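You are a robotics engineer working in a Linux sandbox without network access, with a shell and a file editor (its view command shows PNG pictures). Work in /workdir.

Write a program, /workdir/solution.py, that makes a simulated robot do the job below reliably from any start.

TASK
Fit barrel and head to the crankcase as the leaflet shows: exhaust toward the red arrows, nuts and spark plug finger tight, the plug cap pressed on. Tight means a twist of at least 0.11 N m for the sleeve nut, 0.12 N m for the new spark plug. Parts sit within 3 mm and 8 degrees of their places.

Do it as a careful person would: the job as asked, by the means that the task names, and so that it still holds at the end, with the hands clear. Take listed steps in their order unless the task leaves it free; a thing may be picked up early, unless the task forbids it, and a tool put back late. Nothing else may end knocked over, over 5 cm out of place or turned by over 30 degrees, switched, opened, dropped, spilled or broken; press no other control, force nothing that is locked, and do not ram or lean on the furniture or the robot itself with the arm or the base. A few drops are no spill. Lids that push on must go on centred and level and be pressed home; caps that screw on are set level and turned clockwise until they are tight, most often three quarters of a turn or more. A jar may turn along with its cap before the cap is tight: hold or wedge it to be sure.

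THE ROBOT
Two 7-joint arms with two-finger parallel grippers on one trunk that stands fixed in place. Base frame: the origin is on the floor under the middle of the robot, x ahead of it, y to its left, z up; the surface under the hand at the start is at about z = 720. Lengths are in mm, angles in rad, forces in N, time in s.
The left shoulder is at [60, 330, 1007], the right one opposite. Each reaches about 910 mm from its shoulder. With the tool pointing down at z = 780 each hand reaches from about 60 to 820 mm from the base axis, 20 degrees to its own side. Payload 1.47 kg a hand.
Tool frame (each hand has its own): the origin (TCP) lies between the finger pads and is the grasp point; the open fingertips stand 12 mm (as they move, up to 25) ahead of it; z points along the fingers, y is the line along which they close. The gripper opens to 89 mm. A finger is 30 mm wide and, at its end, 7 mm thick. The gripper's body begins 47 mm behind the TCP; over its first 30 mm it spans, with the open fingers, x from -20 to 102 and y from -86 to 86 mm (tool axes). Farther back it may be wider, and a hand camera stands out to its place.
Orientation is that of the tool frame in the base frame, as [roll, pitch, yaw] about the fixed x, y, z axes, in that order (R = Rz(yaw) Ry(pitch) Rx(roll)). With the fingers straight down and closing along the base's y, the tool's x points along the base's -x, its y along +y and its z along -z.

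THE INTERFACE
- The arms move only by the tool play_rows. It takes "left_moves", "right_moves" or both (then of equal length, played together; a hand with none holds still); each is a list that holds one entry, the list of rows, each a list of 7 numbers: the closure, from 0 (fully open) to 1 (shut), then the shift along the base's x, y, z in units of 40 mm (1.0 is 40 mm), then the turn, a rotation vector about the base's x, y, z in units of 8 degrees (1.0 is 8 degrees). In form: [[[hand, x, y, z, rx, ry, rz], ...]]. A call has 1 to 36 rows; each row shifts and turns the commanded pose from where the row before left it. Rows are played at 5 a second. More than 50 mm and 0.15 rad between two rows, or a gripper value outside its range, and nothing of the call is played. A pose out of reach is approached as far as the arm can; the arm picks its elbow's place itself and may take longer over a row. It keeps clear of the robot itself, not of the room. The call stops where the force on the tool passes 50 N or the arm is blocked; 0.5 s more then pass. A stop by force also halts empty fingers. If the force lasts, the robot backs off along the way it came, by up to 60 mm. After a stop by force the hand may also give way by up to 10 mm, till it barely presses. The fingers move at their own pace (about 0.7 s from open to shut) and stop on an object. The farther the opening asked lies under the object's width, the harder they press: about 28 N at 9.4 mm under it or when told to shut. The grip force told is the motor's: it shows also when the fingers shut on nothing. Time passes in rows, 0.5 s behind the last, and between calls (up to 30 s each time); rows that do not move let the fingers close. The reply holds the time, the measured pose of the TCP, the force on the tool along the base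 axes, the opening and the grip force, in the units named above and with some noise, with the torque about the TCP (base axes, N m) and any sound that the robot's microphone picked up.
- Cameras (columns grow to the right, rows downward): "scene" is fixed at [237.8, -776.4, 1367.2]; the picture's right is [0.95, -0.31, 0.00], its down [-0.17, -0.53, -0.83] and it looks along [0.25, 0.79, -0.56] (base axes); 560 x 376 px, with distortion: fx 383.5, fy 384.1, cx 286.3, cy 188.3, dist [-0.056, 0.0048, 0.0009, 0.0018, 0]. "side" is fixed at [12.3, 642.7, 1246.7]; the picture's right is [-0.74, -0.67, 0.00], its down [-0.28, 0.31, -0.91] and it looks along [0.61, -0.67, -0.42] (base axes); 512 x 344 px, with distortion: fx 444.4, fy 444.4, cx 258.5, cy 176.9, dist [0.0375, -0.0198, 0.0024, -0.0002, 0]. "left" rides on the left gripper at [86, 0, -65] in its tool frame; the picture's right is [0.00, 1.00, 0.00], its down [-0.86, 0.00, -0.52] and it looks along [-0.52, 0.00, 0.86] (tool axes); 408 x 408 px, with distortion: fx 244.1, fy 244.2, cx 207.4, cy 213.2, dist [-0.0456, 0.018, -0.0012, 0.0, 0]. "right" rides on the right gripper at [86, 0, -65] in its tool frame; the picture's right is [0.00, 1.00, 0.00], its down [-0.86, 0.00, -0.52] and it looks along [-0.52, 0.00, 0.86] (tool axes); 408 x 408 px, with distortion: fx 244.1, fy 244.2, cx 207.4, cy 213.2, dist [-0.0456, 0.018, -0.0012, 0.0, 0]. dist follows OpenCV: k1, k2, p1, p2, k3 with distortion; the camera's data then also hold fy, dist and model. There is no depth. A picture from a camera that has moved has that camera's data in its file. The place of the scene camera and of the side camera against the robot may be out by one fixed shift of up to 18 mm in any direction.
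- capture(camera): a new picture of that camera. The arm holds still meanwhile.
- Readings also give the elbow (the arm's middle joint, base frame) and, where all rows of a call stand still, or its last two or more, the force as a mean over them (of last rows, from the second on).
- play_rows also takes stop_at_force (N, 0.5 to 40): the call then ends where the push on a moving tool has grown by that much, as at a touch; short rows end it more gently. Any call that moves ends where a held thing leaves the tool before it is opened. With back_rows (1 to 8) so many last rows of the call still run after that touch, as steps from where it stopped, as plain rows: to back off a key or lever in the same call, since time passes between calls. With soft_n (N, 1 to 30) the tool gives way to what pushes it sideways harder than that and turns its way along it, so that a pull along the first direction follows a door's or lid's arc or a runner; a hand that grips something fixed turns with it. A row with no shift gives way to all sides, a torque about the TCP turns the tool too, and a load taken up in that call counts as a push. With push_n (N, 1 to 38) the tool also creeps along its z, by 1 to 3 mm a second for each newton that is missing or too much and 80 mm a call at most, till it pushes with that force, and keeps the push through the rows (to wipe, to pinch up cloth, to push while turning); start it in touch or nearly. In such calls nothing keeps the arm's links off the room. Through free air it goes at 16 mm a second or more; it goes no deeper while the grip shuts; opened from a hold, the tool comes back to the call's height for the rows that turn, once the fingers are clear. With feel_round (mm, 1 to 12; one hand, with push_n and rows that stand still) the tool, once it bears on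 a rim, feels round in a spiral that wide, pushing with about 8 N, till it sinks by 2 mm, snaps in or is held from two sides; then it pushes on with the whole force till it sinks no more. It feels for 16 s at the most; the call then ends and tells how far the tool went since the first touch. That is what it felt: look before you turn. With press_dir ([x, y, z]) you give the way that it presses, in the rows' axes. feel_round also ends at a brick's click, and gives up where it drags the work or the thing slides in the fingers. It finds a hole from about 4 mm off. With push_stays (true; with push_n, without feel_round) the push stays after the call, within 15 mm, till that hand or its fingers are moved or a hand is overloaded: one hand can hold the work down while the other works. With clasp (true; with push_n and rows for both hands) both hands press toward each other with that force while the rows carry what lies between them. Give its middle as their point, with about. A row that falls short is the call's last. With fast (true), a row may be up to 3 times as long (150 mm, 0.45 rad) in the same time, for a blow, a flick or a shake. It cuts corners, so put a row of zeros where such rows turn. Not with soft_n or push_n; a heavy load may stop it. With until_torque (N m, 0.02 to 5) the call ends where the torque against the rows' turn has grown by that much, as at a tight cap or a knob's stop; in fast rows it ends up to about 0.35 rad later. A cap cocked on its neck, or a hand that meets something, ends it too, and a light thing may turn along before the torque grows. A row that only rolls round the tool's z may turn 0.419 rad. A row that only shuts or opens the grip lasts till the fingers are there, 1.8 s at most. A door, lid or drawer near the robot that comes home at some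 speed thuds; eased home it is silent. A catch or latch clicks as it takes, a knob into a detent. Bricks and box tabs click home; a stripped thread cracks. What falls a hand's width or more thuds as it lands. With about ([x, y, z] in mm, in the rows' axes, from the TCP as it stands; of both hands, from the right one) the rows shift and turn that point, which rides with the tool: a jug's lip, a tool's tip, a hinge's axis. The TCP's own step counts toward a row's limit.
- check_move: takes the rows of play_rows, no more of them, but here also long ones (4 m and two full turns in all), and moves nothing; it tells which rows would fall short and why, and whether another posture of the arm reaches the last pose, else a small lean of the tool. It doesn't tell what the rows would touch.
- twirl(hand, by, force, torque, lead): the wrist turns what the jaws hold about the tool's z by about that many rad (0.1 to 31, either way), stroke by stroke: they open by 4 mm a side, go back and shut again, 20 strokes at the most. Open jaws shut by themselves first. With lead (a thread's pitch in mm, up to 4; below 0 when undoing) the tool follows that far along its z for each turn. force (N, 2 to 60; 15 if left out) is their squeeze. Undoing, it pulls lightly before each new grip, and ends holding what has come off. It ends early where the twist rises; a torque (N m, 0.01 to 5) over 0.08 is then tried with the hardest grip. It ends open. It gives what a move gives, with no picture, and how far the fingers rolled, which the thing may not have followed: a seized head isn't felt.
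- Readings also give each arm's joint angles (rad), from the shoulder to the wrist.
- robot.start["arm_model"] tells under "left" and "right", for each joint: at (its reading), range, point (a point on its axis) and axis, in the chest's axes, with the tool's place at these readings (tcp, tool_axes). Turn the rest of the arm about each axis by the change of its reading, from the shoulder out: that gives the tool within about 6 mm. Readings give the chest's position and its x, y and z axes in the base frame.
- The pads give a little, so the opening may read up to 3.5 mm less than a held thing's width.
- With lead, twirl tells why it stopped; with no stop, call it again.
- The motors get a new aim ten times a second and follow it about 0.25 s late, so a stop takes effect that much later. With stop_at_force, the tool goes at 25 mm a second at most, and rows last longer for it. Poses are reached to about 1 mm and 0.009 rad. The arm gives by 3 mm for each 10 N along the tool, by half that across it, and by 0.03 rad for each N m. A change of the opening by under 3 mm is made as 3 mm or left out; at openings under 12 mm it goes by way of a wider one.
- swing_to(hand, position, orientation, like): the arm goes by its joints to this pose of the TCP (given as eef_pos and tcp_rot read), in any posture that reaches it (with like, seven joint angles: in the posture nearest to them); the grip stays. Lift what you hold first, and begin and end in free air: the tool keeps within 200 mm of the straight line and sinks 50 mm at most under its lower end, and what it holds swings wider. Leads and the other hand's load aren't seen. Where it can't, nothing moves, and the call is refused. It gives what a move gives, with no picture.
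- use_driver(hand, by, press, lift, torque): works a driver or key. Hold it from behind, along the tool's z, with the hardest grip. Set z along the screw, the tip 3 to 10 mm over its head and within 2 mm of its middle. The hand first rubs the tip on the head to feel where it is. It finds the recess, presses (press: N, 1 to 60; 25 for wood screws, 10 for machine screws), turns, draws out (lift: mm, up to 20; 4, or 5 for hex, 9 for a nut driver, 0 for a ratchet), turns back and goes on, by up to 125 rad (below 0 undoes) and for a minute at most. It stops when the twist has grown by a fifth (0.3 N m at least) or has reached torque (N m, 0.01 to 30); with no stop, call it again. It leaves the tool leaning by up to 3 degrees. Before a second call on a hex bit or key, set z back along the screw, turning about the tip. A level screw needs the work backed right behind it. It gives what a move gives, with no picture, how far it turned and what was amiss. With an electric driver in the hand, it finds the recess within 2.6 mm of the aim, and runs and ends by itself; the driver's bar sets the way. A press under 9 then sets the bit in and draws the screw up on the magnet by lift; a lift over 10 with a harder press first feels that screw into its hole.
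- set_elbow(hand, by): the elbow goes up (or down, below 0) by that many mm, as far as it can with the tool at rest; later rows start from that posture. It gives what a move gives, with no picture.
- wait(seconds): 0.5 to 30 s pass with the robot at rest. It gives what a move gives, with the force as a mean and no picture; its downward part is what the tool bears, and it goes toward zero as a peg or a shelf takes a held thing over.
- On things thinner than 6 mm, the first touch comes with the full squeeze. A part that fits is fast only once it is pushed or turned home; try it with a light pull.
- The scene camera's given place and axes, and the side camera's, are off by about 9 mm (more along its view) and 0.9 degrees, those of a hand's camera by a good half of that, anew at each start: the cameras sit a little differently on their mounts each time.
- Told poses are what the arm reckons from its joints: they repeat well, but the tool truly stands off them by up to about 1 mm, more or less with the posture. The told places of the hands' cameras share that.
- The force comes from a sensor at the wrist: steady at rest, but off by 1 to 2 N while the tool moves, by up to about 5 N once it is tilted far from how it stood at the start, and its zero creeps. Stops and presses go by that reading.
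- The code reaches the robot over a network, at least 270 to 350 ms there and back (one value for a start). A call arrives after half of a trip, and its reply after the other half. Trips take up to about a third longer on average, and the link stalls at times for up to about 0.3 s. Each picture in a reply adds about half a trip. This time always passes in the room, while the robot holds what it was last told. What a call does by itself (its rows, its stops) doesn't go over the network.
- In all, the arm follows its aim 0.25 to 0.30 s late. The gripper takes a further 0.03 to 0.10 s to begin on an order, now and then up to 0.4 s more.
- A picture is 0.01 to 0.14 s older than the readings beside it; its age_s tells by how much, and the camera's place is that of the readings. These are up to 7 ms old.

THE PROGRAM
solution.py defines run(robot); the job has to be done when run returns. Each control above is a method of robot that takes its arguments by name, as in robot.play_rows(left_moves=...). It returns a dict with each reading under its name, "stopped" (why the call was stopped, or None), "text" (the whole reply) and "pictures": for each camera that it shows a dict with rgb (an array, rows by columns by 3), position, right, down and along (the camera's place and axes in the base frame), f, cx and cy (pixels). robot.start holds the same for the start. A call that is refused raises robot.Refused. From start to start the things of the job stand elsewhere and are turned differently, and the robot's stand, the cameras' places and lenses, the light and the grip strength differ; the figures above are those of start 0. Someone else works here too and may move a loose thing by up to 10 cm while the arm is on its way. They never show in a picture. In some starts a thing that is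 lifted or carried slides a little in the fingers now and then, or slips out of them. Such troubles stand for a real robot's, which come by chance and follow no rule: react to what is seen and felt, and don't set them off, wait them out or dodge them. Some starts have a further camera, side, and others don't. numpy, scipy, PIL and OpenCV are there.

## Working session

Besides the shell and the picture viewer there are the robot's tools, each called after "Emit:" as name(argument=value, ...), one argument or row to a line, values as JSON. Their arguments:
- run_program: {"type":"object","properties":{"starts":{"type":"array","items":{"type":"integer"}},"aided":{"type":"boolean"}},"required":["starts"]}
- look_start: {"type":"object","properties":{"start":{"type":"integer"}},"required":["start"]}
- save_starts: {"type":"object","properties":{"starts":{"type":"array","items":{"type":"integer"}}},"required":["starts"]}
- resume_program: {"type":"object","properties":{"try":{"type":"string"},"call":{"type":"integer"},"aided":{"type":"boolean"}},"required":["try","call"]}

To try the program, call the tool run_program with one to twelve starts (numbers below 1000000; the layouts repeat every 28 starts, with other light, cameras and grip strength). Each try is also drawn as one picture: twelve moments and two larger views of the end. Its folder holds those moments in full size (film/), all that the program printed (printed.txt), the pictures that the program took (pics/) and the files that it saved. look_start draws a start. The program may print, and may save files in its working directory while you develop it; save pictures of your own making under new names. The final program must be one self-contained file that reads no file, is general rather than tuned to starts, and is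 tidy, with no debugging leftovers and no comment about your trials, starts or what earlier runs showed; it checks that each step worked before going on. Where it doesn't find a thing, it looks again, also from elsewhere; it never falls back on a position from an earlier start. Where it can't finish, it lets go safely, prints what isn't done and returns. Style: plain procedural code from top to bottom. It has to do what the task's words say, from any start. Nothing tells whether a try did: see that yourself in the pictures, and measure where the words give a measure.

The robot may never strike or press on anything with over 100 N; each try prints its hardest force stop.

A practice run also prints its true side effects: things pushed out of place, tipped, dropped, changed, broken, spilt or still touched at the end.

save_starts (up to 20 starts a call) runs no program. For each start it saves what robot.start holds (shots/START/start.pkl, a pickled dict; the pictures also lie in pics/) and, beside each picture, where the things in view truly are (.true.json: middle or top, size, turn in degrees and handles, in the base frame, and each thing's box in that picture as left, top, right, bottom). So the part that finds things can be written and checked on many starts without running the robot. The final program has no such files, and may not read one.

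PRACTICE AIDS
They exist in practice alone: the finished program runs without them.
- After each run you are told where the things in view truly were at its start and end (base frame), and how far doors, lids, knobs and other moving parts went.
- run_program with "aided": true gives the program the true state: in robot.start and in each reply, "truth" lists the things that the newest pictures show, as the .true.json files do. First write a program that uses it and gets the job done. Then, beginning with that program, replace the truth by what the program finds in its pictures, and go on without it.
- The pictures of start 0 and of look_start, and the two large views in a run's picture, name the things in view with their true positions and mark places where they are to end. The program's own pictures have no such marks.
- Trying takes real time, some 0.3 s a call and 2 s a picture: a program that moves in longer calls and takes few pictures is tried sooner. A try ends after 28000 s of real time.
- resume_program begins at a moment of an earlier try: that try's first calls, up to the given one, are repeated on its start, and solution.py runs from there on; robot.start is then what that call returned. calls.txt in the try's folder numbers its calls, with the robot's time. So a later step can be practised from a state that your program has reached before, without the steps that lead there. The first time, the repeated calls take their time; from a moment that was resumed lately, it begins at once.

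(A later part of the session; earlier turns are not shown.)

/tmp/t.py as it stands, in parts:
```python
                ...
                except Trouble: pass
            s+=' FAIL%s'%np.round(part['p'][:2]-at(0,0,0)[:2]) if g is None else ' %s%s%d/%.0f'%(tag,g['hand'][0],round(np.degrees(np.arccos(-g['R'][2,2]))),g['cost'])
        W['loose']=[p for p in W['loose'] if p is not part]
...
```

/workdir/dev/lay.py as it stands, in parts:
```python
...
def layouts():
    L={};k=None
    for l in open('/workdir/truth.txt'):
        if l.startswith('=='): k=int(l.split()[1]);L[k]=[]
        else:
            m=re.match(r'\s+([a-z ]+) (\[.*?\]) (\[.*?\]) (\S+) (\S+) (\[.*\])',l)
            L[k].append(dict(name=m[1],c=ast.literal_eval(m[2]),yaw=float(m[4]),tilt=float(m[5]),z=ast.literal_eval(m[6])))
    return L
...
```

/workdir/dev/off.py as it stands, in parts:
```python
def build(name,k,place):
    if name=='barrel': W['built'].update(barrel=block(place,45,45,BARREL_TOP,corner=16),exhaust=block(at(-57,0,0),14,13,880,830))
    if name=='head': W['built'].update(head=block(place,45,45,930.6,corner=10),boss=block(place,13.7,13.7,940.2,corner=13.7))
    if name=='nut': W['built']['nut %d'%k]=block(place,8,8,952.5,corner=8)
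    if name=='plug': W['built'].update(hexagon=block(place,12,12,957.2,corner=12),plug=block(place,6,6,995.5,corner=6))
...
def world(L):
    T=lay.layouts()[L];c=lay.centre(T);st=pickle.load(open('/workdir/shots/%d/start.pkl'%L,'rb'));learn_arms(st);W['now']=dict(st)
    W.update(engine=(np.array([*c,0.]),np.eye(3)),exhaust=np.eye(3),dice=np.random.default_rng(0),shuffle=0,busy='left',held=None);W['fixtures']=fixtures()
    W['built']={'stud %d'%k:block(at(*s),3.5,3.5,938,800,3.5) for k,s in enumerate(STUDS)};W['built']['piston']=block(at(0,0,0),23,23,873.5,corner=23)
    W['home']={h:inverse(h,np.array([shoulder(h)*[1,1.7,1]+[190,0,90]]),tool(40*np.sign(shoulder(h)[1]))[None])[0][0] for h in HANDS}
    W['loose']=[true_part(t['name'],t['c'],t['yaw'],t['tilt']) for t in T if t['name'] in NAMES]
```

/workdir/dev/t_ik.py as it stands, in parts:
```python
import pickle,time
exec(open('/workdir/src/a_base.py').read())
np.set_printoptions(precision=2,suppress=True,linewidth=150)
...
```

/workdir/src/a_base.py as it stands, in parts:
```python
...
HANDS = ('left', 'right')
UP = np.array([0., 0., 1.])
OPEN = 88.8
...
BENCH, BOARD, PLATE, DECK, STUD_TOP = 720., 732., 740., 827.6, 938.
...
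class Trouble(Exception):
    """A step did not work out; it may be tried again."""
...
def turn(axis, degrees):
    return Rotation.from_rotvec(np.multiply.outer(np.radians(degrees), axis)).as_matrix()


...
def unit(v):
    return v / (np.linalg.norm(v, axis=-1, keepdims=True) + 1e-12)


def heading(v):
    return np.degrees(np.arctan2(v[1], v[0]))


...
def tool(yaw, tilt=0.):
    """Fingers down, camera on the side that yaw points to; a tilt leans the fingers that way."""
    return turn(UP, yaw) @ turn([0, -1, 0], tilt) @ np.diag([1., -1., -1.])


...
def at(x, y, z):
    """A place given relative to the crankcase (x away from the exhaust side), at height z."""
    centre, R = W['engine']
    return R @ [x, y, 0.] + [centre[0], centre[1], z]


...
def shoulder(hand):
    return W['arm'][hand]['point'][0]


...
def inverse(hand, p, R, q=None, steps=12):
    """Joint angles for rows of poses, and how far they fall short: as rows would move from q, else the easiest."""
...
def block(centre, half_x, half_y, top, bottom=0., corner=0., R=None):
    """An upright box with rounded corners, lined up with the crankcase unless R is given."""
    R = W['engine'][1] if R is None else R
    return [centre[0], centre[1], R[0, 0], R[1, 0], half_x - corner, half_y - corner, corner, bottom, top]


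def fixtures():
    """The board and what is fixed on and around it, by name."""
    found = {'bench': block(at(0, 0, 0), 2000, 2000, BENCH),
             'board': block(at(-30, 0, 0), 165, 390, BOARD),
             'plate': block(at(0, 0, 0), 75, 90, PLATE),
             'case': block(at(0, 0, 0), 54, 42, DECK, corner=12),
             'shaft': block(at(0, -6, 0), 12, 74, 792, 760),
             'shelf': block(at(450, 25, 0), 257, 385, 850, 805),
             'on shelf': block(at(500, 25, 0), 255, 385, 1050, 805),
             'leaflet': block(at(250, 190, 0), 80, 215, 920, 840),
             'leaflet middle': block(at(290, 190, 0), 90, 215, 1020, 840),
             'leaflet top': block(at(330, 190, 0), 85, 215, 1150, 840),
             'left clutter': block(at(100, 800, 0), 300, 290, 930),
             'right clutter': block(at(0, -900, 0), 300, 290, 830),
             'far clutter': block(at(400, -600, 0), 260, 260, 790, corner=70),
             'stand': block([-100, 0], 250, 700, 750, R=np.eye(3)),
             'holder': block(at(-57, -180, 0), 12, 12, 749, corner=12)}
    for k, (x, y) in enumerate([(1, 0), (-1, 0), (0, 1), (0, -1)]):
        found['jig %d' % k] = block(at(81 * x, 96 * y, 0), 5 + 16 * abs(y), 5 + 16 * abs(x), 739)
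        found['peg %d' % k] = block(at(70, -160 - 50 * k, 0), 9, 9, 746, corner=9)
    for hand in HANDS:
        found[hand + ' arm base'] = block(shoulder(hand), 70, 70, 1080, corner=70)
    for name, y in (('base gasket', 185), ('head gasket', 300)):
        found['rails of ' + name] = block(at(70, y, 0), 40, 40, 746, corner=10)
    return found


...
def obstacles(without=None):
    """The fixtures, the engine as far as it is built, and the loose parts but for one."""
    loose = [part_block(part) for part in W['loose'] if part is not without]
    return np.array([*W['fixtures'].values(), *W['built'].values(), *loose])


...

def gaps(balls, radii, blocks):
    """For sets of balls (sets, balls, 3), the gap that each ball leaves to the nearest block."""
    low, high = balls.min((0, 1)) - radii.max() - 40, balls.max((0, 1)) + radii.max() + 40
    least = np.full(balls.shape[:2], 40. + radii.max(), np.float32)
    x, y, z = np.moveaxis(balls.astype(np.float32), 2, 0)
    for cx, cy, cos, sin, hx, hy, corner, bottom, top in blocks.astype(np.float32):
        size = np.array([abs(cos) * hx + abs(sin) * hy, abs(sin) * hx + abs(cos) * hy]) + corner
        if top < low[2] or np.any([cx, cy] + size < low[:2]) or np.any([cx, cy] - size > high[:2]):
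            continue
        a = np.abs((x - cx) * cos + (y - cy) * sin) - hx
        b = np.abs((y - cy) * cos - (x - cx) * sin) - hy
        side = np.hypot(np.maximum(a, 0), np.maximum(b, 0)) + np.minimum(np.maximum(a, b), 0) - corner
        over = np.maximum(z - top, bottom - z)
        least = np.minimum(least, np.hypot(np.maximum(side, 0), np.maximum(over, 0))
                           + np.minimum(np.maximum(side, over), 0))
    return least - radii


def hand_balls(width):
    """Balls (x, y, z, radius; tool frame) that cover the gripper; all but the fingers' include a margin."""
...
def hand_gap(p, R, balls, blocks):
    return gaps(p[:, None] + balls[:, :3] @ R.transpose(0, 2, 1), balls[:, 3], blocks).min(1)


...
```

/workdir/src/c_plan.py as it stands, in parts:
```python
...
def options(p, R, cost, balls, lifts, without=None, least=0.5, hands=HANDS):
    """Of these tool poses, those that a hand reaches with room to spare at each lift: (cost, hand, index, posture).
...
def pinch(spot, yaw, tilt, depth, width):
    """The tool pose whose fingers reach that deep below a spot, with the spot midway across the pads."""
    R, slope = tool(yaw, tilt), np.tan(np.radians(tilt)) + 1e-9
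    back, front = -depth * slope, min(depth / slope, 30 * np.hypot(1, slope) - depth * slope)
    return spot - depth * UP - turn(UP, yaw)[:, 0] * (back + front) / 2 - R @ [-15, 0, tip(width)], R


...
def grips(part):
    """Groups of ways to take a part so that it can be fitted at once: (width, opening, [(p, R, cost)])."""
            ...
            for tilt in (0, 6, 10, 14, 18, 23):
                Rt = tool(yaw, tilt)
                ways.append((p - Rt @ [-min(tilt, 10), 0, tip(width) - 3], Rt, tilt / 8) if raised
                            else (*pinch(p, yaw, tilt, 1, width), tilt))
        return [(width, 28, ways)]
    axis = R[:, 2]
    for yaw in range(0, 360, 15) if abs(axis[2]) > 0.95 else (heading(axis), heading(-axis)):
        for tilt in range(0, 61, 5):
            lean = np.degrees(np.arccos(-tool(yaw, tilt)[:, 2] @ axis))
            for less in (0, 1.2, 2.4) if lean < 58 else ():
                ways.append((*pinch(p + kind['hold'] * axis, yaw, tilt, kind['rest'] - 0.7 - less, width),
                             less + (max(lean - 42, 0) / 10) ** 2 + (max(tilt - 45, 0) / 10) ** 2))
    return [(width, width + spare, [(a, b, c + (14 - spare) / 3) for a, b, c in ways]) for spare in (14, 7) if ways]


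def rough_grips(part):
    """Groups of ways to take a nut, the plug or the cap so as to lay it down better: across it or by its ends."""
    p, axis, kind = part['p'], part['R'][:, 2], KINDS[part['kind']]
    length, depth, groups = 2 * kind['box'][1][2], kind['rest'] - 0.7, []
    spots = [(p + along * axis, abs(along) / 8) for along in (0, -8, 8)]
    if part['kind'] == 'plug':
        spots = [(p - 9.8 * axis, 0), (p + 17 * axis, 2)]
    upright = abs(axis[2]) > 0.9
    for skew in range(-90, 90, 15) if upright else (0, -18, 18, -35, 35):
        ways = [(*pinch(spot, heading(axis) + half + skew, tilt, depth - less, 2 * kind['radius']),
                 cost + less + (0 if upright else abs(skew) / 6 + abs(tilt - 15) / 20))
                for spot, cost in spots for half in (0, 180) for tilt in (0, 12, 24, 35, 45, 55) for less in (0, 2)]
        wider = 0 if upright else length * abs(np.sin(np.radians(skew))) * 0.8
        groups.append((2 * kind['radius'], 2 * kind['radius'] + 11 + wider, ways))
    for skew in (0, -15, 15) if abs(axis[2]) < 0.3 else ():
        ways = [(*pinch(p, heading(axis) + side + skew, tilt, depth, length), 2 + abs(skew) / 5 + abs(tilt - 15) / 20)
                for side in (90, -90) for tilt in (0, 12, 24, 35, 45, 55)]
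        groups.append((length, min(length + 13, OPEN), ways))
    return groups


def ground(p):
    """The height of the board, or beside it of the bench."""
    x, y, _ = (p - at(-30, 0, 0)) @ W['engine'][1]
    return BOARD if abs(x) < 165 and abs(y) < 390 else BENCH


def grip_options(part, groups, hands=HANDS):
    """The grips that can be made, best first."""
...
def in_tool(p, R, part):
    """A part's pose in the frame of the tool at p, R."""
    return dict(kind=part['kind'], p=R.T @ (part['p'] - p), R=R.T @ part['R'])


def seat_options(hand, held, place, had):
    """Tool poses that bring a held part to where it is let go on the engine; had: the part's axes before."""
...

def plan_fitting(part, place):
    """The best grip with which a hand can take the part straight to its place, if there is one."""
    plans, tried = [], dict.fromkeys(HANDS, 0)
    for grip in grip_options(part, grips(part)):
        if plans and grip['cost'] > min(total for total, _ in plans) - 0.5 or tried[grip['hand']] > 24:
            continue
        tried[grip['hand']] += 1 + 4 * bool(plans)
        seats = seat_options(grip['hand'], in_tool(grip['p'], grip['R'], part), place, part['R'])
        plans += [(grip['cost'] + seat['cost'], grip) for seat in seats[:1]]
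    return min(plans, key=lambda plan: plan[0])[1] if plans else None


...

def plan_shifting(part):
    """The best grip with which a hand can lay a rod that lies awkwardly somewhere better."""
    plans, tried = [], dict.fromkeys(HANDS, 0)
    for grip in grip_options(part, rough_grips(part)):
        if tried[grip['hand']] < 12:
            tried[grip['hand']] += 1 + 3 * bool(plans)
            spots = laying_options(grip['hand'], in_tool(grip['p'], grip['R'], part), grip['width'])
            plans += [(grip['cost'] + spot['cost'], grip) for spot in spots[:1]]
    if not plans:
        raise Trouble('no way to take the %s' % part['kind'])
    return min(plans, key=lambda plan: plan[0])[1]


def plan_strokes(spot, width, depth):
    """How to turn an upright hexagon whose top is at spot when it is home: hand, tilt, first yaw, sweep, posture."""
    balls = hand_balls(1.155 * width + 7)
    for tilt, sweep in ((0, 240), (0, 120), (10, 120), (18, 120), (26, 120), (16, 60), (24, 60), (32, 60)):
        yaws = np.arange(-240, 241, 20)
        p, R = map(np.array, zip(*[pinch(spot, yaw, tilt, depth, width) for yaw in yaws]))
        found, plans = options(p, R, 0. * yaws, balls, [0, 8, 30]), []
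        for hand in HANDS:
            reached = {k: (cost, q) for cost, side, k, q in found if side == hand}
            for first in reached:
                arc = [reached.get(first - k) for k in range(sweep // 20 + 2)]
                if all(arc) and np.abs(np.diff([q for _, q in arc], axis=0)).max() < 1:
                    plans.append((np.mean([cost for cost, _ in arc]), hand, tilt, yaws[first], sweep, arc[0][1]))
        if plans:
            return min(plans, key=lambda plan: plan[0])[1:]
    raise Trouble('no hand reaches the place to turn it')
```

View /tmp/a.png

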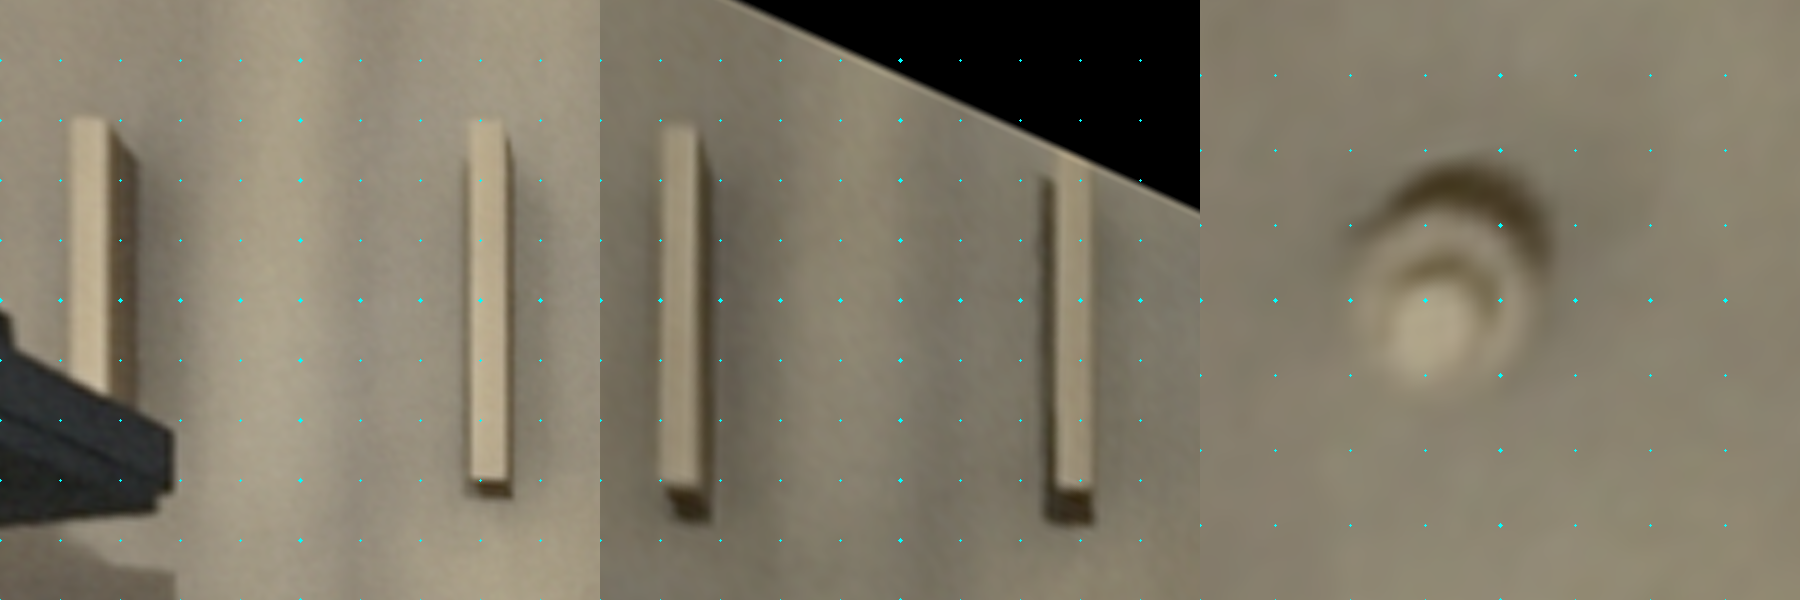

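```bash
cd /workdir; python - <<'E'
import sys;sys.path.insert(0,'dev');import lay
L=lay.layouts()
print([(k,[round(t['yaw']) for t in T if 'gasket' in t['name']]) for k,T in L.items()])
print([(k,[round(t['yaw']) for t in T if 'barrel' in t['name'] or 'head' == t['name'][-4:]]) for k,T in L.items()])
E
python - <<'E'
import re
s=open('/workdir/src/a_base.py').read()
s=s.replace("block(at(70, -160 - 50 * k, 0), 9, 9, 746, corner=9)","block(at(70, -160 - 50 * k, 0), 6, 6, 743, corner=6)")
s=s.replace("""        found['rails of ' + name] = block(at(70, y, 0), 40, 40, 746, corner=10)""","""        found['rails of ' + name] = block(at(70, y, 0), 35, 30, 744)""")
open('/workdir/src/a_base.py','w').write(s)
s=open('/tmp/t.py').read()
s=s.replace("np.arccos(-g['R'][2,2])","np.arccos(np.clip(-g['R'][2,2],-1,1))")
open('/workdir/dev/t_plan.py','w').write(s)
s=open('/workdir/src/c_plan.py').read()
s=s.replace("np.arccos(-tool(yaw, tilt)[:, 2] @ axis)","np.arccos(np.clip(-tool(yaw, tilt)[:, 2] @ axis, -1, 1))")
open('/workdir/src/c_plan.py','w').write(s)
E
(OMP_NUM_THREADS=1 python dev/t_plan.py $(seq 0 13) > /tmp/p1.txt 2>&1 & OMP_NUM_THREADS=1 python dev/t_plan.py $(seq 14 27) > /tmp/p2.txt 2>&1; wait); cat /tmp/p1.txt /tmp/p2.txt | sed 's/washer/w/g'
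```

```text
[(0, [-90, -90]), (1, [-90, -90]), (2, [-90, -90]), (3, [-90, -90]), (4, [-90, -90]), (5, [-90, -90]), (6, [-90, -90]), (7, [-90, -90]), (8, [-90, -90]), (9, [-90, -90]), (10, [-90, -90]), (11, [-90, -90]), (12, [-90, -90]), (13, [-90, -90]), (14, [-90, -90]), (15, [-90, -90]), (16, [-90, -90]), (17, [-90, -90]), (18, [-90, -90]), (19, [-90, -90]), (20, [-90, -90]), (21, [-90, -90]), (22, [-90, -90]), (23, [-90, -90]), (24, [-90, -90]), (25, [-90, -90]), (26, [-90, -90]), (27, [-90, -90])]
[(0, [-66, -90]), (1, [177, 12]), (2, [-90, -153]), (3, [-90, 90]), (4, [4, -16]), (5, [-70, 149]), (6, [113, 73]), (7, [-90, -59]), (8, [-90, 58]), (9, [116, -90]), (10, [-90, 170]), (11, [-108, 121]), (12, [176, -156]), (13, [-107, 82]), (14, [74, -176]), (15, [-32, 88]), (16, [-90, -84]), (17, [-11, 70]), (18, [-16, -90]), (19, [63, 171]), (20, [-90, -143]), (21, [-90, 1]), (22, [-90, -100]), (23, [-49, 75]), (24, [-90, 176]), (25, [-2, 159]), (26, [44, -169]), (27, [12, 14])]
0 14s base g l8/0; barrel l0/0; head g l8/0; head l0/0; w r0/1; w r0/1; w r0/1; w r0/1; nut r45/2 r45/2 [l0,240]; nut Sl12/1 l45/1 [l0,240]; nut r40/5 r45/2 [l0,240]; nut Sr12/2 Sr12/2 [l0,240]; plug Sl35/7 Sl0/5 [l0,240]; cap Sl0/1 r45/1
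1 13s base g l8/0; barrel l0/0; head g l8/0; head FAIL[-150.   17.]; w l0/0; w l0/0; w l0/0; w l0/0; nut r45/1 Sl12/2 [l0,240]; nut Sl55/3 l55/9 [l0,240]; nut r45/1 l45/1 [l0,240]; nut Sl12/1 l45/1 [l0,240]; plug Sr45/4 Sr45/2 [l0,240]; cap r45/2 l45/1
2 7s base g l8/1; barrel l0/0; head g l8/0; head l0/0; w l0/0; w r0/1; w r0/1; w r0/1; nut l45/1 Sl12/1 [l0,240]; nut FAIL[115. -36.] FAIL[115. -36.] [l0,240]; nut r45/2 l45/1 [l0,240]; nut r45/3 r45/1 [l0,240]; plug Sl12/1 l40/2 [l0,240]; cap r45/2 l45/2
3 8s base g l15/3; barrel r10/4; head g l15/2; head l14/2; w r14/2; w r10/2; w r6/1; w r0/1; nut FAIL[164.  -4.] FAIL[164.  -4.] [l24,60]; nut Sr12/1 r45/2 [r16,60]; nut Sr12/1 r45/2 [l10,120]; nut l45/1 r45/2 [r0,240]; plug l45/1 l50/4 [r26,120]; cap Sr12/1 l45/2
4 11s base g l15/2; barrel l6/2; head g l15/2; head l10/2; w FAIL[  70. -210.]; w FAIL[  70. -260.]; w FAIL[  70. -310.]; w:?; nut r45/1 r45/2 [l16,60]; nut r45/1 r45/2 [l24,60]; nut Sr45/12 Sr45/12 [l0,240]; nut r45/3 Sr12/1 [l10,120]; plug l45/1 Sl0/1 [l26,120]; cap l45/1 Sr12/1
5 11s base g l8/0; barrel l0/0; head g l8/0; head l0/0; w l10/1; w r0/1; w r0/1; w r0/1; nut l45/1 r45/2 [l0,240]; nut Sr55/12 Sr55/12 [l0,240]; nut Sr12/2 r35/3 [l0,240]; nut Sl45/3 l45/1 [l0,240]; plug r40/2 Sl0/1 [l0,240]; cap r45/1 l40/2
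6 12s base g l8/0; barrel l0/0; head g l8/0; head l0/0; w l0/0; w r0/1; w r0/1; w r0/1; nut Sl12/2 l45/2 [l0,240]; nut r45/2 r45/2 [l0,240]; nut l45/2 Sl12/1 [l0,240]; nut l45/1 Sl12/1 [l0,240]; plug r45/1 r45/3 [l0,240]; cap Sr12/1 r40/5
7 4s base g l15/3; barrel l6/2; head g l15/2; head l10/2; w r18/3; w r14/2; w r10/2; w r6/1; nut l45/2 r35/4 [l16,60]; nut l40/6 l45/1 [l24,60]; nut r45/2 r45/1 [l0,240]; nut l45/1 r45/2 [l10,120]; plug r45/3 Sr12/1 [l26,120]; cap r40/5 r40/3
8 5s base g l8/1; barrel l0/0; head g l8/0; head l0/0; w l0/0; w r0/1; w r0/1; w r0/1; nut l45/1 Sl12/1 [l0,240]; nut r40/5 r45/4 [l0,240]; nut l45/1 l35/4 [l0,240]; nut l45/2 r45/2 [l0,240]; plug r45/3 r45/1 [l0,240]; cap l45/1 r40/3
9 2s base g l8/0; barrel l0/0; head g l8/0; head l0/0; w r0/1; w r0/1; w r0/1; w r0/1; nut r45/2 r45/2 [l0,240]; nut FAIL[147.   1.] FAIL[147.   1.] [l0,240]; nut r45/1 r45/3 [l0,240]; nut l45/1 r45/2 [l0,240]; plug r45/2 r45/2 [l0,240]; cap r45/2 r45/2
10 4s base g l8/1; barrel l0/0; head g l8/0; head l0/0; w r0/1; w r0/1; w r0/1; w r0/1; nut Sl55/13 Sl55/13 [l0,240]; nut FAIL[98. -3.] FAIL[98. -3.] [r0,240]; nut r45/1 r45/2 [l0,240]; nut r45/2 r40/5 [l0,240]; plug l45/2 r45/2 [l0,240]; cap r45/2 r45/2
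11 10s base g l15/2; barrel r0/1; head g l8/0; head l6/1; w r6/1; w r0/1; w r0/1; w r0/1; nut r45/2 r45/2 [l18,120]; nut r35/6 r45/1 [r0,240]; nut Sl0/2 r45/2 [l0,240]; nut Sr12/1 r45/3 [r0,240]; plug Sl55/9 Sl45/4 [r0,240]; cap r40/2 r45/2
12 9s base g l8/0; barrel l0/0; head g l8/0; head l0/0; w l0/0; w r0/1; w r0/1; w r0/1; nut l45/2 Sl45/3 [l0,240]; nut r50/2 Sl0/3 [l0,240]; nut r45/1 r45/2 [l0,240]; nut r45/2 Sr0/2 [l0,240]; plug l40/2 l40/2 [l0,240]; cap FAIL[105. -19.] FAIL[105. -19.]
13 9s base g l8/1; barrel l0/0; head g l8/0; head l0/0; w r0/1; w r0/1; w r0/1; w r0/1; nut Sr24/2 r40/4 [r0,240]; nut l45/1 r45/2 [r0,240]; nut Sl0/1 l45/1 [l0,240]; nut Sr24/2 r35/4 [r0,240]; plug r40/5 r40/2 [r0,240]; cap r45/2 Sr0/3
14 7s base g l8/0; barrel l0/0; head g l8/1; head l0/0; w l0/0; w r0/1; w r0/1; w r0/1; nut r40/4 l45/1 [l0,240]; nut l45/1 r45/2 [l0,240]; nut Sl45/11 Sl45/11 [l0,240]; nut l45/3 Sr12/1 [l0,240]; plug r45/3 Sr45/3 [l0,240]; cap l45/1 r40/2
15 9s base g l15/2; barrel l6/2; head g l15/2; head l10/2; w FAIL[  70. -260.]; w FAIL[  70. -310.]; w:?; w:?; nut Sr12/3 r40/3 [l16,60]; nut Sr35/4 Sr35/4 [l24,60]; nut r45/2 Sr12/1 [l0,240]; nut r45/3 Sr12/1 [l10,120]; plug l45/2 l40/1 [l26,120]; cap r45/2 r45/2
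16 9s base g l8/1; barrel l0/0; head g l8/0; head l0/0; w l0/0; w r0/1; w r0/1; w r0/1; nut Sl0/2 r45/4 [l0,240]; nut r45/2 r45/2 [l0,240]; nut r45/2 r45/1 [l0,240]; nut Sr45/13 Sr45/13 [l0,240]; plug r45/1 l45/1 [l0,240]; cap Sl35/2 l45/1
17 8s base g l8/0; barrel l0/1; head g l8/0; head l6/1; w r6/1; w r0/1; w r0/1; w r10/2; nut l45/1 r45/2 [l18,120]; nut Sr35/5 l50/2 [r0,240]; nut r40/5 Sr12/1 [l0,240]; nut r45/4 Sr12/1 [r0,240]; plug r45/1 Sr12/1 [r0,240]; cap r45/2 r35/3
18 11s base g l8/0; barrel l0/0; head g l8/0; head l0/0; w r0/1; w r0/1; w r0/1; w r0/1; nut l45/2 r45/2 [l0,240]; nut l40/2 Sl0/1 [r0,240]; nut r45/1 r45/3 [l0,240]; nut r35/3 Sr12/1 [l0,240]; plug r45/2 Sl12/1 [l0,240]; cap l40/3 Sl12/1
19 5s base g l8/0; barrel l0/0; head g l8/0; head l0/0; w l0/0; w r0/1; w r0/1; w r0/1; nut l45/1 r45/2 [l0,240]; nut r45/2 l45/2 [l0,240]; nut Sl0/2 r45/4 [l0,240]; nut r45/2 r35/8 [l0,240]; plug l45/1 r45/2 [l0,240]; cap l45/1 r45/2
20 8s base g l15/3; barrel r0/1; head g l8/0; head l10/2; w r0/1; w r0/1; w r0/1; w r0/1; nut Sr0/7 Sr0/7 [r0,240]; nut r45/2 Sr12/2 [r0,240]; nut r35/7 l45/1 [r0,240]; nut Sr12/1 r45/4 [r0,240]; plug r45/2 l45/1 [r0,240]; cap r45/1 r45/2
21 12s base g l8/1; barrel l0/0; head g l8/0; head l0/0; w l0/0; w r0/1; w r0/1; w r0/1; nut r35/5 Sr0/2 [l0,240]; nut r60/8 l45/1 [l0,240]; nut r45/2 l35/2 [l0,240]; nut Sl35/9 Sl35/9 [l0,240]; plug r45/2 Sl12/1 [l0,240]; cap l50/2 l45/1
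22 6s base g l15/3; barrel l0/0; head g l8/0; head l0/0; w r0/1; w r0/1; w r0/1; w r0/1; nut r45/1 r45/3 [r0,240]; nut Sl12/1 r45/1 [r0,240]; nut Sr12/2 r40/4 [l0,240]; nut r45/1 r35/7 [r0,240]; plug r45/2 r45/2 [r0,240]; cap r45/2 r40/6
23 10s base g l8/0; barrel l0/0; head g l8/0; head l0/0; w r0/1; w r0/1; w r0/1; w r0/1; nut r45/4 Sr0/5 [l0,240]; nut FAIL[103.   7.] FAIL[103.   7.] [l0,240]; nut r45/2 l45/1 [l0,240]; nut l45/1 Sl12/1 [l0,240]; plug FAIL[116.  49.] Sl0/5 [l0,240]; cap r45/3 Sr24/2
24 7s base g l8/0; barrel l0/0; head g l8/0; head l0/0; w r0/1; w r0/1; w r0/1; w r0/1; nut r45/2 Sl12/2 [l0,240]; nut r45/2 r45/2 [l0,240]; nut FAIL[129.   3.] FAIL[129.   3.] [l0,240]; nut l40/1 r45/2 [l0,240]; plug r45/3 r45/1 [l0,240]; cap Sl12/1 l45/1
25 9s base g l8/1; barrel l0/0; head g l8/0; head l0/0; w l0/0; w r0/1; w r0/1; w r0/1; nut l45/2 Sl0/1 [l0,240]; nut FAIL[  59. -399.] FAIL[  59. -399.] [l0,240]; nut l45/1 Sl12/1 [l0,240]; nut l45/1 r45/2 [l0,240]; plug Sl12/1 l45/1 [l0,240]; cap l45/1 r35/3
26 10s base g l8/0; barrel l0/0; head g l8/0; head l0/0; w l18/2; w r0/1; w r0/1; w r0/1; nut Sl24/1 r45/1 [l0,240]; nut Sl55/9 Sl55/9 [l0,240]; nut r45/2 l35/3 [l0,240]; nut l40/2 r45/1 [l0,240]; plug l45/1 r45/2 [l0,240]; cap Sl12/2 Sl12/2
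27 8s base g r8/1; barrel r0/1; head g r22/2; head r6/2; w r0/1; w r0/1; w r0/1; w r0/1; nut r45/2 Sr12/1 [r0,240]; nut r45/1 r45/3 [r0,240]; nut Sr0/3 r50/2 [r0,240]; nut r45/2 Sr12/1 [r0,240]; plug Sr12/1 r40/4 [r0,240]; cap r35/3 r45/3
```

```bash
cd /workdir; python - <<'E'
s=open('/workdir/src/c_plan.py').read()
a=s.index("def rough_grips(part):");b=s.index("def ground(p):")
s=s[:a]+'''def rough_grips(part):
    """Groups of ways to take a nut, the plug or the cap so as to lay it down better, at any angle to it."""
    p, axis, kind = part['p'], part['R'][:, 2], KINDS[part['kind']]
    length, thick = 2 * kind['box'][1][2] * np.hypot(*axis[:2]), 2 * kind['radius']
    spots = [(p, 0)] if part['kind'] != 'plug' else [(p - 9.8 * axis, 0), (p + 17 * axis, 2)]
    spots += [(p + share * kind['box'][1][2] * axis, 1.5) for share in (0.6, -0.6) if axis[2] * share > 0.15]
    groups = []
    for skew in range(-90, 90, 15):
        along, across = abs(np.sin(np.radians(skew))), np.cos(np.radians(skew))
        width = length * along + thick * max(across, abs(axis[2]))
        awkward = (1 - abs(axis[2])) * (5 * along * across + 2 * along) * length / 34
        ways = [(*pinch(spot + aside * turn(UP, heading(axis) + skew)[:, 0], heading(axis) + half + skew, tilt,
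                        kind['rest'] - 0.7 - less, width), cost + less + awkward + abs(tilt - 15) / 20 + abs(aside) / 5)
                for spot, cost in (spots if along < 0.3 else [(p, 0)]) for half in (0, 180) for less in (0, 2.5)
                for tilt in (0, 12, 24, 35, 45, 55) for aside in ((0, -9, 9) if tilt < 20 else (0,))]
        groups.append((width, min(width + 10, OPEN), ways))
    return groups


'''+s[b:]
open('/workdir/src/c_plan.py','w').write(s)
E
cat > /tmp/d.py <<'E'
exec(open('/workdir/dev/dv.py').read())
import sys;sys.path.insert(0,'/workdir/dev');import lay
exec(open('/workdir/dev/off.py').read())
world(4);print([(p['p'],p['kind']) for p in W['loose'] if p['kind']=='washer']);print([(t['name'],t['c']) for t in lay.layouts()[4] if 'ash' in t['name']])
build('barrel',0,at(0,0,0));build('head',0,at(0,0,0))
for part in [p for p in W['loose'] if p['kind']=='washer']:
    g=grip_options(part,grips(part));print(len(g),[(x['hand'],round(x['cost'],1)) for x in g[:3]])
    for k in range(4): print('  ',k,plan_fitting(part,at(*STUDS[k])) is not None)
world(1);part=[p for p in W['loose'] if p['kind']=='head'][0];print(part)
W['loose']=[p for p in W['loose'] if p['kind'] not in('barrel','base gasket','head gasket')];build('barrel',0,at(0,0,0))
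for width,wide,ways in grips(part):
    for p,R,c in ways:
        balls=hand_balls(wide);names=[*W['fixtures'],*W['built']]+[q['kind'] for q in W['loose'] if q is not part]
        G=[hand_gap(p[None],R[None],balls,b[None])[0] for b in obstacles(part)];k=np.argmin(G)
        print(p,round(heading(R[:,0])),names[k],round(G[k],1),[(h,np.round(inverse(h,p[None],R[None])[0][0],1),round(inverse(h,p[None],R[None])[1][0])) for h in HANDS])
E
python /tmp/d.py
```

```text
[(array([ 763. , -185. ,  743.6]), 'washer'), (array([ 763. , -235. ,  743.6]), 'washer'), (array([ 763. , -285. ,  743.6]), 'washer')]
[('washer', [763.0, -185.0, 743.0]), ('washer', [763.0, -235.0, 743.0]), ('washer', [763.0, -285.0, 743.0])]
84 [('right', np.float64(1.5)), ('right', np.float64(1.6)), ('right', np.float64(1.7))]
   0 False
   1 True
   2 True
   3 True
91 [('right', np.float64(1.4)), ('right', np.float64(1.4)), ('right', np.float64(1.4))]
   0 False
   1 False
   2 True
   3 True
95 [('right', np.float64(1.4)), ('right', np.float64(1.4)), ('right', np.float64(1.4))]
   0 False
   1 False
   2 False
   3 True
{'kind': 'head', 'p': array([243., 342., 732.]), 'R': array([[-0.21, -0.98,  0.  ],
       [ 0.98, -0.21,  0.  ],
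       [ 0.  ,  0.  ,  1.  ]])}
[243.   342.   760.73] 102 case 5.1 [('left', array([ 0. , -0.6, -0.3,  3.1, -0.3,  0.5,  1.9]), 79), ('right', array([ 1.4,  1.1, -0.2,  1. ,  0.2,  1.1, -0.6]), 0)]
[243.13 341.4  762.22] 102 exhaust -0.0 [('left', array([ 0.1, -0.6, -0.3,  3.1, -0.5,  0.5,  2.1]), 58), ('right', array([ 1.4,  1. , -0.2,  1.2,  0.2,  0.9, -0.6]), 0)]
[243.25 340.84 763.13] 102 exhaust -5.2 [('left', array([ 0.2, -0.5, -0.2,  3.1, -0.6,  0.6,  2.3]), 40), ('right', array([ 1.4,  0.9, -0.1,  1.3,  0.3,  0.8, -0.7]), 0)]
[243.39 340.16 763.95] 102 exhaust -10.5 [('left', array([ 0.3, -0.5, -0.2,  3.1, -0.6,  0.6,  2.4]), 19), ('right', array([ 1.4,  0.9, -0.1,  1.4,  0.3,  0.7, -0.7]), 0)]
[243.56 339.36 764.69] 102 exhaust -13.3 [('left', array([ 0.3, -0.4, -0.2,  3.1, -0.7,  0.7,  2.5]), 0), ('right', array([ 1.3,  0.8, -0.1,  1.5,  0.4,  0.6, -0.8]), 0)]
[243.   342.   760.73] -78 case 5.1 [('left', array([ 0.1, -0.6, -0.3,  3.1, -0.4,  0.5, -1.2]), 77), ('right', array([ 1.4,  1.1, -0.2,  1. ,  0.2,  1.1,  2.6]), 0)]
[242.87 342.6  762.22] -78 case 8.6 [('left', array([-0. , -0.6, -0.3,  3.1, -0.2,  0.5, -1.5]), 87), ('right', array([ 1.4,  1.3, -0.3,  0.6,  0.2,  1.4,  2.6]), 0)]
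[242.75 343.16 763.13] -78 case 11.7 [('left', array([-0.1, -0.6, -0.3,  3.1, -0. ,  0.5, -1.7]), 85), ('right', array([ 1.4,  1.4, -0.2,  0.4,  0.2,  1.5,  2.7]), 9)]
[242.61 343.84 763.95] -78 case 15.3 [('left', array([-0.1, -0.6, -0.3,  3.1,  0.1,  0.5, -1.8]), 78), ('right', array([ 1.4,  1.4, -0.3,  0.4,  0.1,  1.5,  2.7]), 22)]
[242.44 344.64 764.69] -78 board 16.5 [('left', array([-0.1, -0.6, -0.3,  3.1,  0.3,  0.5, -2. ]), 65), ('right', array([ 1.4,  1.4, -0.3,  0.4,  0.1,  1.6,  2.7]), 35)]
```

```bash
cd /workdir; python - <<'E'
s=open('/workdir/src/c_plan.py').read()
a=s.index("def plan_fitting(part, place):");b=s.index("def plan_strokes(")
s=s[:a]+'''def best_grip(part, groups, onward):
    """The grip that is best together with the poses that onward(hand, held) offers for the held part, or None."""
    best, least, tried = None, np.inf, set()
    for grip in grip_options(part, groups):
        held = in_tool(grip['p'], grip['R'], part)
        axes = held['R'] if part['kind'] == 'barrel' else held['R'][:, 2]
        key = (grip['hand'], *np.round(axes.ravel() * 20))
        if grip['cost'] > least - 0.5 or len(tried) > (8 if best else 80):
            break
        if key not in tried:
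            tried.add(key)
            for option in onward(grip['hand'], held)[:1]:
                if grip['cost'] + option['cost'] < least:
                    best, least = grip, grip['cost'] + option['cost']
    return best


def plan_fitting(part, place):
    """The best grip with which a hand can take the part straight to its place, if there is one."""
    return best_grip(part, grips(part), lambda hand, held: seat_options(hand, held, place, part['R']))


def laying_options(hand, held, place, width):
    """Tool poses that lay a held part on a free spot of the board from which it is easy to take to its place."""
    kind, ways = KINDS[held['kind']], []
    fitter = shoulder(min(HANDS, key=lambda side: abs(np.linalg.norm((place - shoulder(side))[:2]) - 480)))
    spots = np.array([at(x, y, BOARD) for x in (-150, -115, -70, -20, 25) for y in range(-345, 346, 46)])
    blocks = obstacles()
    room = gaps(spots[:, None], np.zeros(1), blocks[blocks[:, 8] > BOARD + 1] * [1, 1, 1, 1, 1, 1, 1, 0, 1], 150)[:, 0]
    spare = room - np.linalg.norm(np.abs(kind['box']).max(0)[:2] if 'radius' not in kind else kind['box'][1][2])
    turns = [tool(yaw, tilt) for yaw in range(0, 360, 20) for tilt in (0, 15, 30, 45)]
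    if 'radius' not in kind:
        turns = turn(UP, np.arange(0., 360, 30)) @ held['R'].T
    for spot, free in zip(spots[spare > 5], spare[spare > 5]):
        outward = (spot - fitter) * [1, 1, 0]
        for R in turns:
            axis = R @ held['R'][:, 2]
            cost = abs(np.linalg.norm(outward) - 560) / 120 + max(60 - free, 0) / 15
            height = kind['rest']
            if 'radius' in kind:
                off = np.degrees(np.arccos(np.clip(-unit(axis * [1, 1, 0]) @ unit(outward), -1, 1)))
                cost += (off / 40) ** 2 + 4 * abs(axis[2]) + 50 * (abs(axis[2]) > 0.8)
                height = kind['box'][1][2] * abs(axis[2]) + kind['rest'] * np.hypot(*axis[:2])
            ways.append((spot + (height + 3) * UP - R @ held['p'], R, cost))
    if not ways:
        return []
    p, R, cost = map(np.array, zip(*sorted(ways, key=lambda way: way[2])[:1500]))
    return [dict(cost=total, p=p[k] + 25 * UP, R=R[k], q=q)
            for total, _, k, q in options(p, R, cost, hand_balls(min(width + 12, OPEN)), [0, 25], None, 0, [hand])]


def plan_shifting(part, place):
    """The best grip with which a hand can lay a part that lies awkwardly somewhere better."""
    kind = KINDS[part['kind']]
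    grip = best_grip(part, rough_grips(part) if 'radius' in kind else grips(part),
                     lambda hand, held: laying_options(hand, held, place, kind['width']))
    if not grip:
        raise Trouble('no way to take the %s' % part['kind'])
    return grip


'''+s[b:]
open('/workdir/src/c_plan.py','w').write(s)
s=open('/workdir/src/a_base.py').read()
s=s.replace('''def gaps(balls, radii, blocks):
    """For sets of balls (sets, balls, 3), the gap that each ball leaves to the nearest block."""
    low, high = balls.min((0, 1)) - radii.max() - 40, balls.max((0, 1)) + radii.max() + 40
    least = np.full(balls.shape[:2], 40. + radii.max(), np.float32)''','''def gaps(balls, radii, blocks, far=40.):
    """For sets of balls (sets, balls, 3), the gap that each ball leaves to the nearest block, if that is not far."""
    low, high = balls.min((0, 1)) - radii.max() - far, balls.max((0, 1)) + radii.max() + far
    least = np.full(balls.shape[:2], far + radii.max(), np.float32)''')
open('/workdir/src/a_base.py','w').write(s)
s=open('/workdir/dev/t_plan.py').read()
s=s.replace("if g is None and 'radius' in KINDS[name]:","if g is None:").replace("plan_shifting(part)","plan_shifting(part,place)")
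s=s.replace("build(name,n%4,place);out.append(s)","build(name,n%4,place);out+=[s] if 'FAIL' in s or any(int(x.split('/')[1])>8 for x in s.split() if '/' in x) else []")
open('/workdir/dev/t_plan.py','w').write(s)
E
(OMP_NUM_THREADS=1 python dev/t_plan.py $(seq 0 13) > /tmp/p1.txt 2>&1 & OMP_NUM_THREADS=1 python dev/t_plan.py $(seq 14 27) > /tmp/p2.txt 2>&1; wait); cat /tmp/p1.txt /tmp/p2.txt | sed 's/washer/w/g'
```

```text
0 9s 
1 17s nut Sl55/5 l55/9 [l0,240]
2 13s 
3 9s nut FAIL[164.  -4.] FAIL[164.  -4.] [l24,60]
4 11s w:?
5 7s nut Sr55/10 Sr55/10 [l0,240]
6 10s 
7 5s 
8 5s 
9 2s nut FAIL[147.   1.] FAIL[147.   1.] [l0,240]
10 3s nut FAIL[141.  57.] FAIL[141.  57.] [l0,240]; nut FAIL[98. -3.] FAIL[98. -3.] [r0,240]
11 7s 
12 6s cap FAIL[105. -19.] FAIL[105. -19.]
13 7s 
14 6s 
15 11s w:?; w:?
16 9s 
17 10s 
18 7s 
19 4s 
20 8s 
21 7s nut FAIL[142. -68.] FAIL[142. -68.] [l0,240]
22 4s 
23 7s nut FAIL[103.   7.] FAIL[103.   7.] [l0,240]; plug FAIL[116.  49.] Sl0/5 [l0,240]
24 8s nut FAIL[129.   3.] FAIL[129.   3.] [l0,240]
25 7s 
26 10s 
27 6s 
```

```bash
cd /workdir; python - <<'E'
import cv2,numpy as np,glob
ims=[cv2.imread(f) for f in ['shots/9/pics/000_scene.png','shots/10/pics/000_scene.png'] if cv2.imread(f) is not None]
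print(glob.glob('shots/9/pics/*'))
ims=[cv2.resize((255*(i/255)**.7).astype(np.uint8),None,fx=1.7,fy=1.7,interpolation=cv2.INTER_CUBIC) for i in ims]
cv2.imwrite('/tmp/a.png',np.hstack(ims))
E
cat > /tmp/d.py <<'E'
exec(open('/workdir/dev/dv.py').read())
import sys;sys.path.insert(0,'/workdir/dev');import lay
exec(open('/workdir/dev/off.py').read())
for L,xy in ((3,(164,-4)),(9,(147,1)),(10,(141,57)),(10,(98,-3)),(12,(105,-19)),(21,(142,-68)),(23,(103,7)),(23,(116,49)),(24,(129,3))):
  for built in (0,1):
    world(L);part=[p for p in W['loose'] if np.hypot(*(p['p']-at(*xy,0))[:2])<3][0]
    if built: W['loose']=[p for p in W['loose'] if 'radius' in KINDS[p['kind']]];build('barrel',0,at(0,0,0));build('head',0,at(0,0,0))
    best=[]
    for width,wide,ways in rough_grips(part):
        p,R,c=map(np.array,zip(*ways));balls=np.vstack([hand_balls(wide),hand_balls(width)]);names=[*W['fixtures'],*W['built']]+[q['kind'] for q in W['loose'] if q is not part]
        G=np.array([np.min([hand_gap(p+l*UP,R,balls,b[None]) for l in (0,8)],0) for b in obstacles(part)]);G[:2]+=30*(G[:2]>0.3)
        for k in range(len(p)): best.append((G[:,k].min(),names[G[:,k].argmin()],round(heading(R[k,:,0])),round(np.degrees(np.arccos(min(1,-R[k,2,2])))),[h[0] for h in HANDS if G[:,k].min()>-4 and inverse(h,p[k:k+1],R[k:k+1])[1][0]<1] if G[:,k].min()>-4 else ''))
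    best.sort(key=lambda b:-b[0]);print(L,xy,built,np.round(part['R'][:,2],1),[(round(float(b[0]),1),*b[1:]) for b in best[:4]],'| reach',[(round(float(b[0]),1),*b[1:]) for b in best if b[4]][:2])
E
python /tmp/d.py
```

```text
['shots/9/pics/000_scene.png', 'shots/9/pics/000_left.json', 'shots/9/pics/000_left.png', 'shots/9/pics/000_side.true.json', 'shots/9/pics/000_scene.json', 'shots/9/pics/000_scene.true.json', 'shots/9/pics/000_right.true.json', 'shots/9/pics/000_right.png', 'shots/9/pics/000_left.true.json', 'shots/9/pics/000_side.json', 'shots/9/pics/000_right.json', 'shots/9/pics/000_side.png']
3 (164, -4) 0 [-0.1  1.   0. ] [(-8.1, 'leaflet', 52, 55, ''), (-8.3, 'leaflet', -53, 55, ''), (-8.7, 'leaflet', 52, 55, ''), (-8.9, 'leaflet', -53, 55, '')] | reach []
3 (164, -4) 1 [-0.1  1.   0. ] [(-8.1, 'leaflet', 52, 55, ''), (-8.3, 'leaflet', -53, 55, ''), (-8.7, 'leaflet', 52, 55, ''), (-8.9, 'leaflet', -53, 55, '')] | reach []
9 (147, 1) 0 [-0.3  1.   0. ] [(-7.0, 'board', -75, 55, ''), (-7.2, 'board', -75, 55, ''), (-8.0, 'board', -60, 55, ''), (-8.4, 'board', -60, 55, '')] | reach []
9 (147, 1) 1 [-0.3  1.   0. ] [(-7.0, 'board', -75, 55, ''), (-7.2, 'board', -75, 55, ''), (-8.0, 'board', -60, 55, ''), (-8.4, 'board', -60, 55, '')] | reach []
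10 (141, 57) 0 [-0.   0.8 -0.6] [(0.2, 'board', -59, 55, ['l']), (-0.4, 'leaflet', -59, 45, ['l']), (-0.6, 'leaflet', -44, 45, ['l']), (-1.0, 'case', -29, 45, ['l', 'r'])] | reach [(0.2, 'board', -59, 55, ['l']), (-0.4, 'leaflet', -59, 45, ['l'])]
10 (141, 57) 1 [-0.   0.8 -0.6] [(0.2, 'board', -59, 55, ['l']), (-0.4, 'leaflet', -59, 45, ['l']), (-0.6, 'leaflet', -44, 45, ['l']), (-1.0, 'case', -29, 45, ['l', 'r'])] | reach [(0.2, 'board', -59, 55, ['l']), (-0.4, 'leaflet', -59, 45, ['l'])]
10 (98, -3) 0 [0.3 1.  0. ] [(-1.1, 'jig 0', 132, 12, ['r']), (-1.7, 'leaflet', 117, 12, ['r']), (-2.3, 'leaflet', -138, 12, []), (-2.6, 'leaflet', 132, 12, ['r'])] | reach [(-1.1, 'jig 0', 132, 12, ['r']), (-1.7, 'leaflet', 117, 12, ['r'])]
10 (98, -3) 1 [0.3 1.  0. ] [(-1.7, 'leaflet', 117, 12, ['r']), (-3.7, 'plate', 102, 45, ['r']), (-3.7, 'plate', 102, 45, ['r']), (-3.8, 'jig 0', -48, 0, ['r'])] | reach [(-1.7, 'leaflet', 117, 12, ['r']), (-3.7, 'plate', 102, 45, ['r'])]
12 (105, -19) 0 [-0.8 -0.5  0. ] [(-1.7, 'plate', 122, 12, ['l', 'r']), (-2.6, 'shelf', 107, 12, ['l', 'r']), (-2.9, 'plate', 107, 24, ['l', 'r']), (-2.9, 'plate', -58, 0, ['l', 'r'])] | reach [(-1.7, 'plate', 122, 12, ['l', 'r']), (-2.6, 'shelf', 107, 12, ['l', 'r'])]
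12 (105, -19) 1 [-0.8 -0.5  0. ] [(-2.6, 'shelf', 107, 12, ['l', 'r']), (-2.9, 'plate', 107, 24, ['l', 'r']), (-2.9, 'plate', -58, 0, ['l', 'r']), (-3.4, 'plate', 107, 12, ['l', 'r'])] | reach [(-2.6, 'shelf', 107, 12, ['l', 'r']), (-2.9, 'plate', 107, 24, ['l', 'r'])]
21 (142, -68) 0 [ 0.   0.8 -0.6] [(0.2, 'board', 13, 35, ['l', 'r']), (0.2, 'board', 28, 35, ['l', 'r']), (0.2, 'board', 28, 45, ['l', 'r']), (0.2, 'board', 43, 45, ['l', 'r'])] | reach [(0.2, 'board', 13, 35, ['l', 'r']), (0.2, 'board', 28, 35, ['l', 'r'])]
21 (142, -68) 1 [ 0.   0.8 -0.6] [(0.2, 'board', 28, 35, ['l', 'r']), (0.2, 'board', 28, 45, ['l', 'r']), (0.2, 'board', 43, 45, ['l', 'r']), (0.2, 'board', 43, 55, ['l', 'r'])] | reach [(0.2, 'board', 28, 35, ['l', 'r']), (0.2, 'board', 28, 45, ['l', 'r'])]
23 (103, 7) 0 [-0.7  0.7  0. ] [(-1.7, 'jig 0', 133, 0, ['l', 'r']), (-1.7, 'jig 0', 133, 0, ['l', 'r']), (-3.0, 'jig 0', 133, 12, ['l', 'r']), (-3.2, 'case', -122, 0, ['l', 'r'])] | reach [(-1.7, 'jig 0', 133, 0, ['l', 'r']), (-1.7, 'jig 0', 133, 0, ['l', 'r'])]
23 (103, 7) 1 [-0.7  0.7  0. ] [(-3.2, 'case', -122, 0, ['l', 'r']), (-3.2, 'jig 0', -92, 55, ['l']), (-3.4, 'head', 133, 0, ['l', 'r']), (-3.4, 'head', 133, 0, ['l', 'r'])] | reach [(-3.2, 'case', -122, 0, ['l', 'r']), (-3.2, 'jig 0', -92, 55, ['l'])]
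23 (116, 49) 0 [ 0.9 -0.4  0. ] [(0.2, 'leaflet', 154, 0, ['l', 'r']), (0.2, 'leaflet', 154, 0, ['l', 'r']), (0.1, 'plate', 154, 0, ['l', 'r']), (0.1, 'plate', 154, 0, ['l', 'r'])] | reach [(0.2, 'leaflet', 154, 0, ['l', 'r']), (0.2, 'leaflet', 154, 0, ['l', 'r'])]
23 (116, 49) 1 [ 0.9 -0.4  0. ] [(0.2, 'leaflet', 154, 0, ['l', 'r']), (0.2, 'leaflet', 154, 0, ['l', 'r']), (0.1, 'plate', 154, 0, ['l', 'r']), (0.1, 'plate', 154, 0, ['l', 'r'])] | reach [(0.2, 'leaflet', 154, 0, ['l', 'r']), (0.2, 'leaflet', 154, 0, ['l', 'r'])]
24 (129, 3) 0 [-0.3  0.9  0. ] [(-2.1, 'case', -70, 35, ['l', 'r']), (-2.3, 'leaflet', -55, 12, ['l', 'r']), (-2.5, 'case', -70, 35, ['l', 'r']), (-3.7, 'leaflet', -55, 12, ['l', 'r'])] | reach [(-2.1, 'case', -70, 35, ['l', 'r']), (-2.3, 'leaflet', -55, 12, ['l', 'r'])]
24 (129, 3) 1 [-0.3  0.9  0. ] [(-2.1, 'case', -70, 35, ['l', 'r']), (-2.3, 'leaflet', -55, 12, ['l', 'r']), (-2.5, 'case', -70, 35, ['l', 'r']), (-3.7, 'leaflet', -55, 12, ['l', 'r'])] | reach [(-2.1, 'case', -70, 35, ['l', 'r']), (-2.3, 'leaflet', -55, 12, ['l', 'r'])]
```

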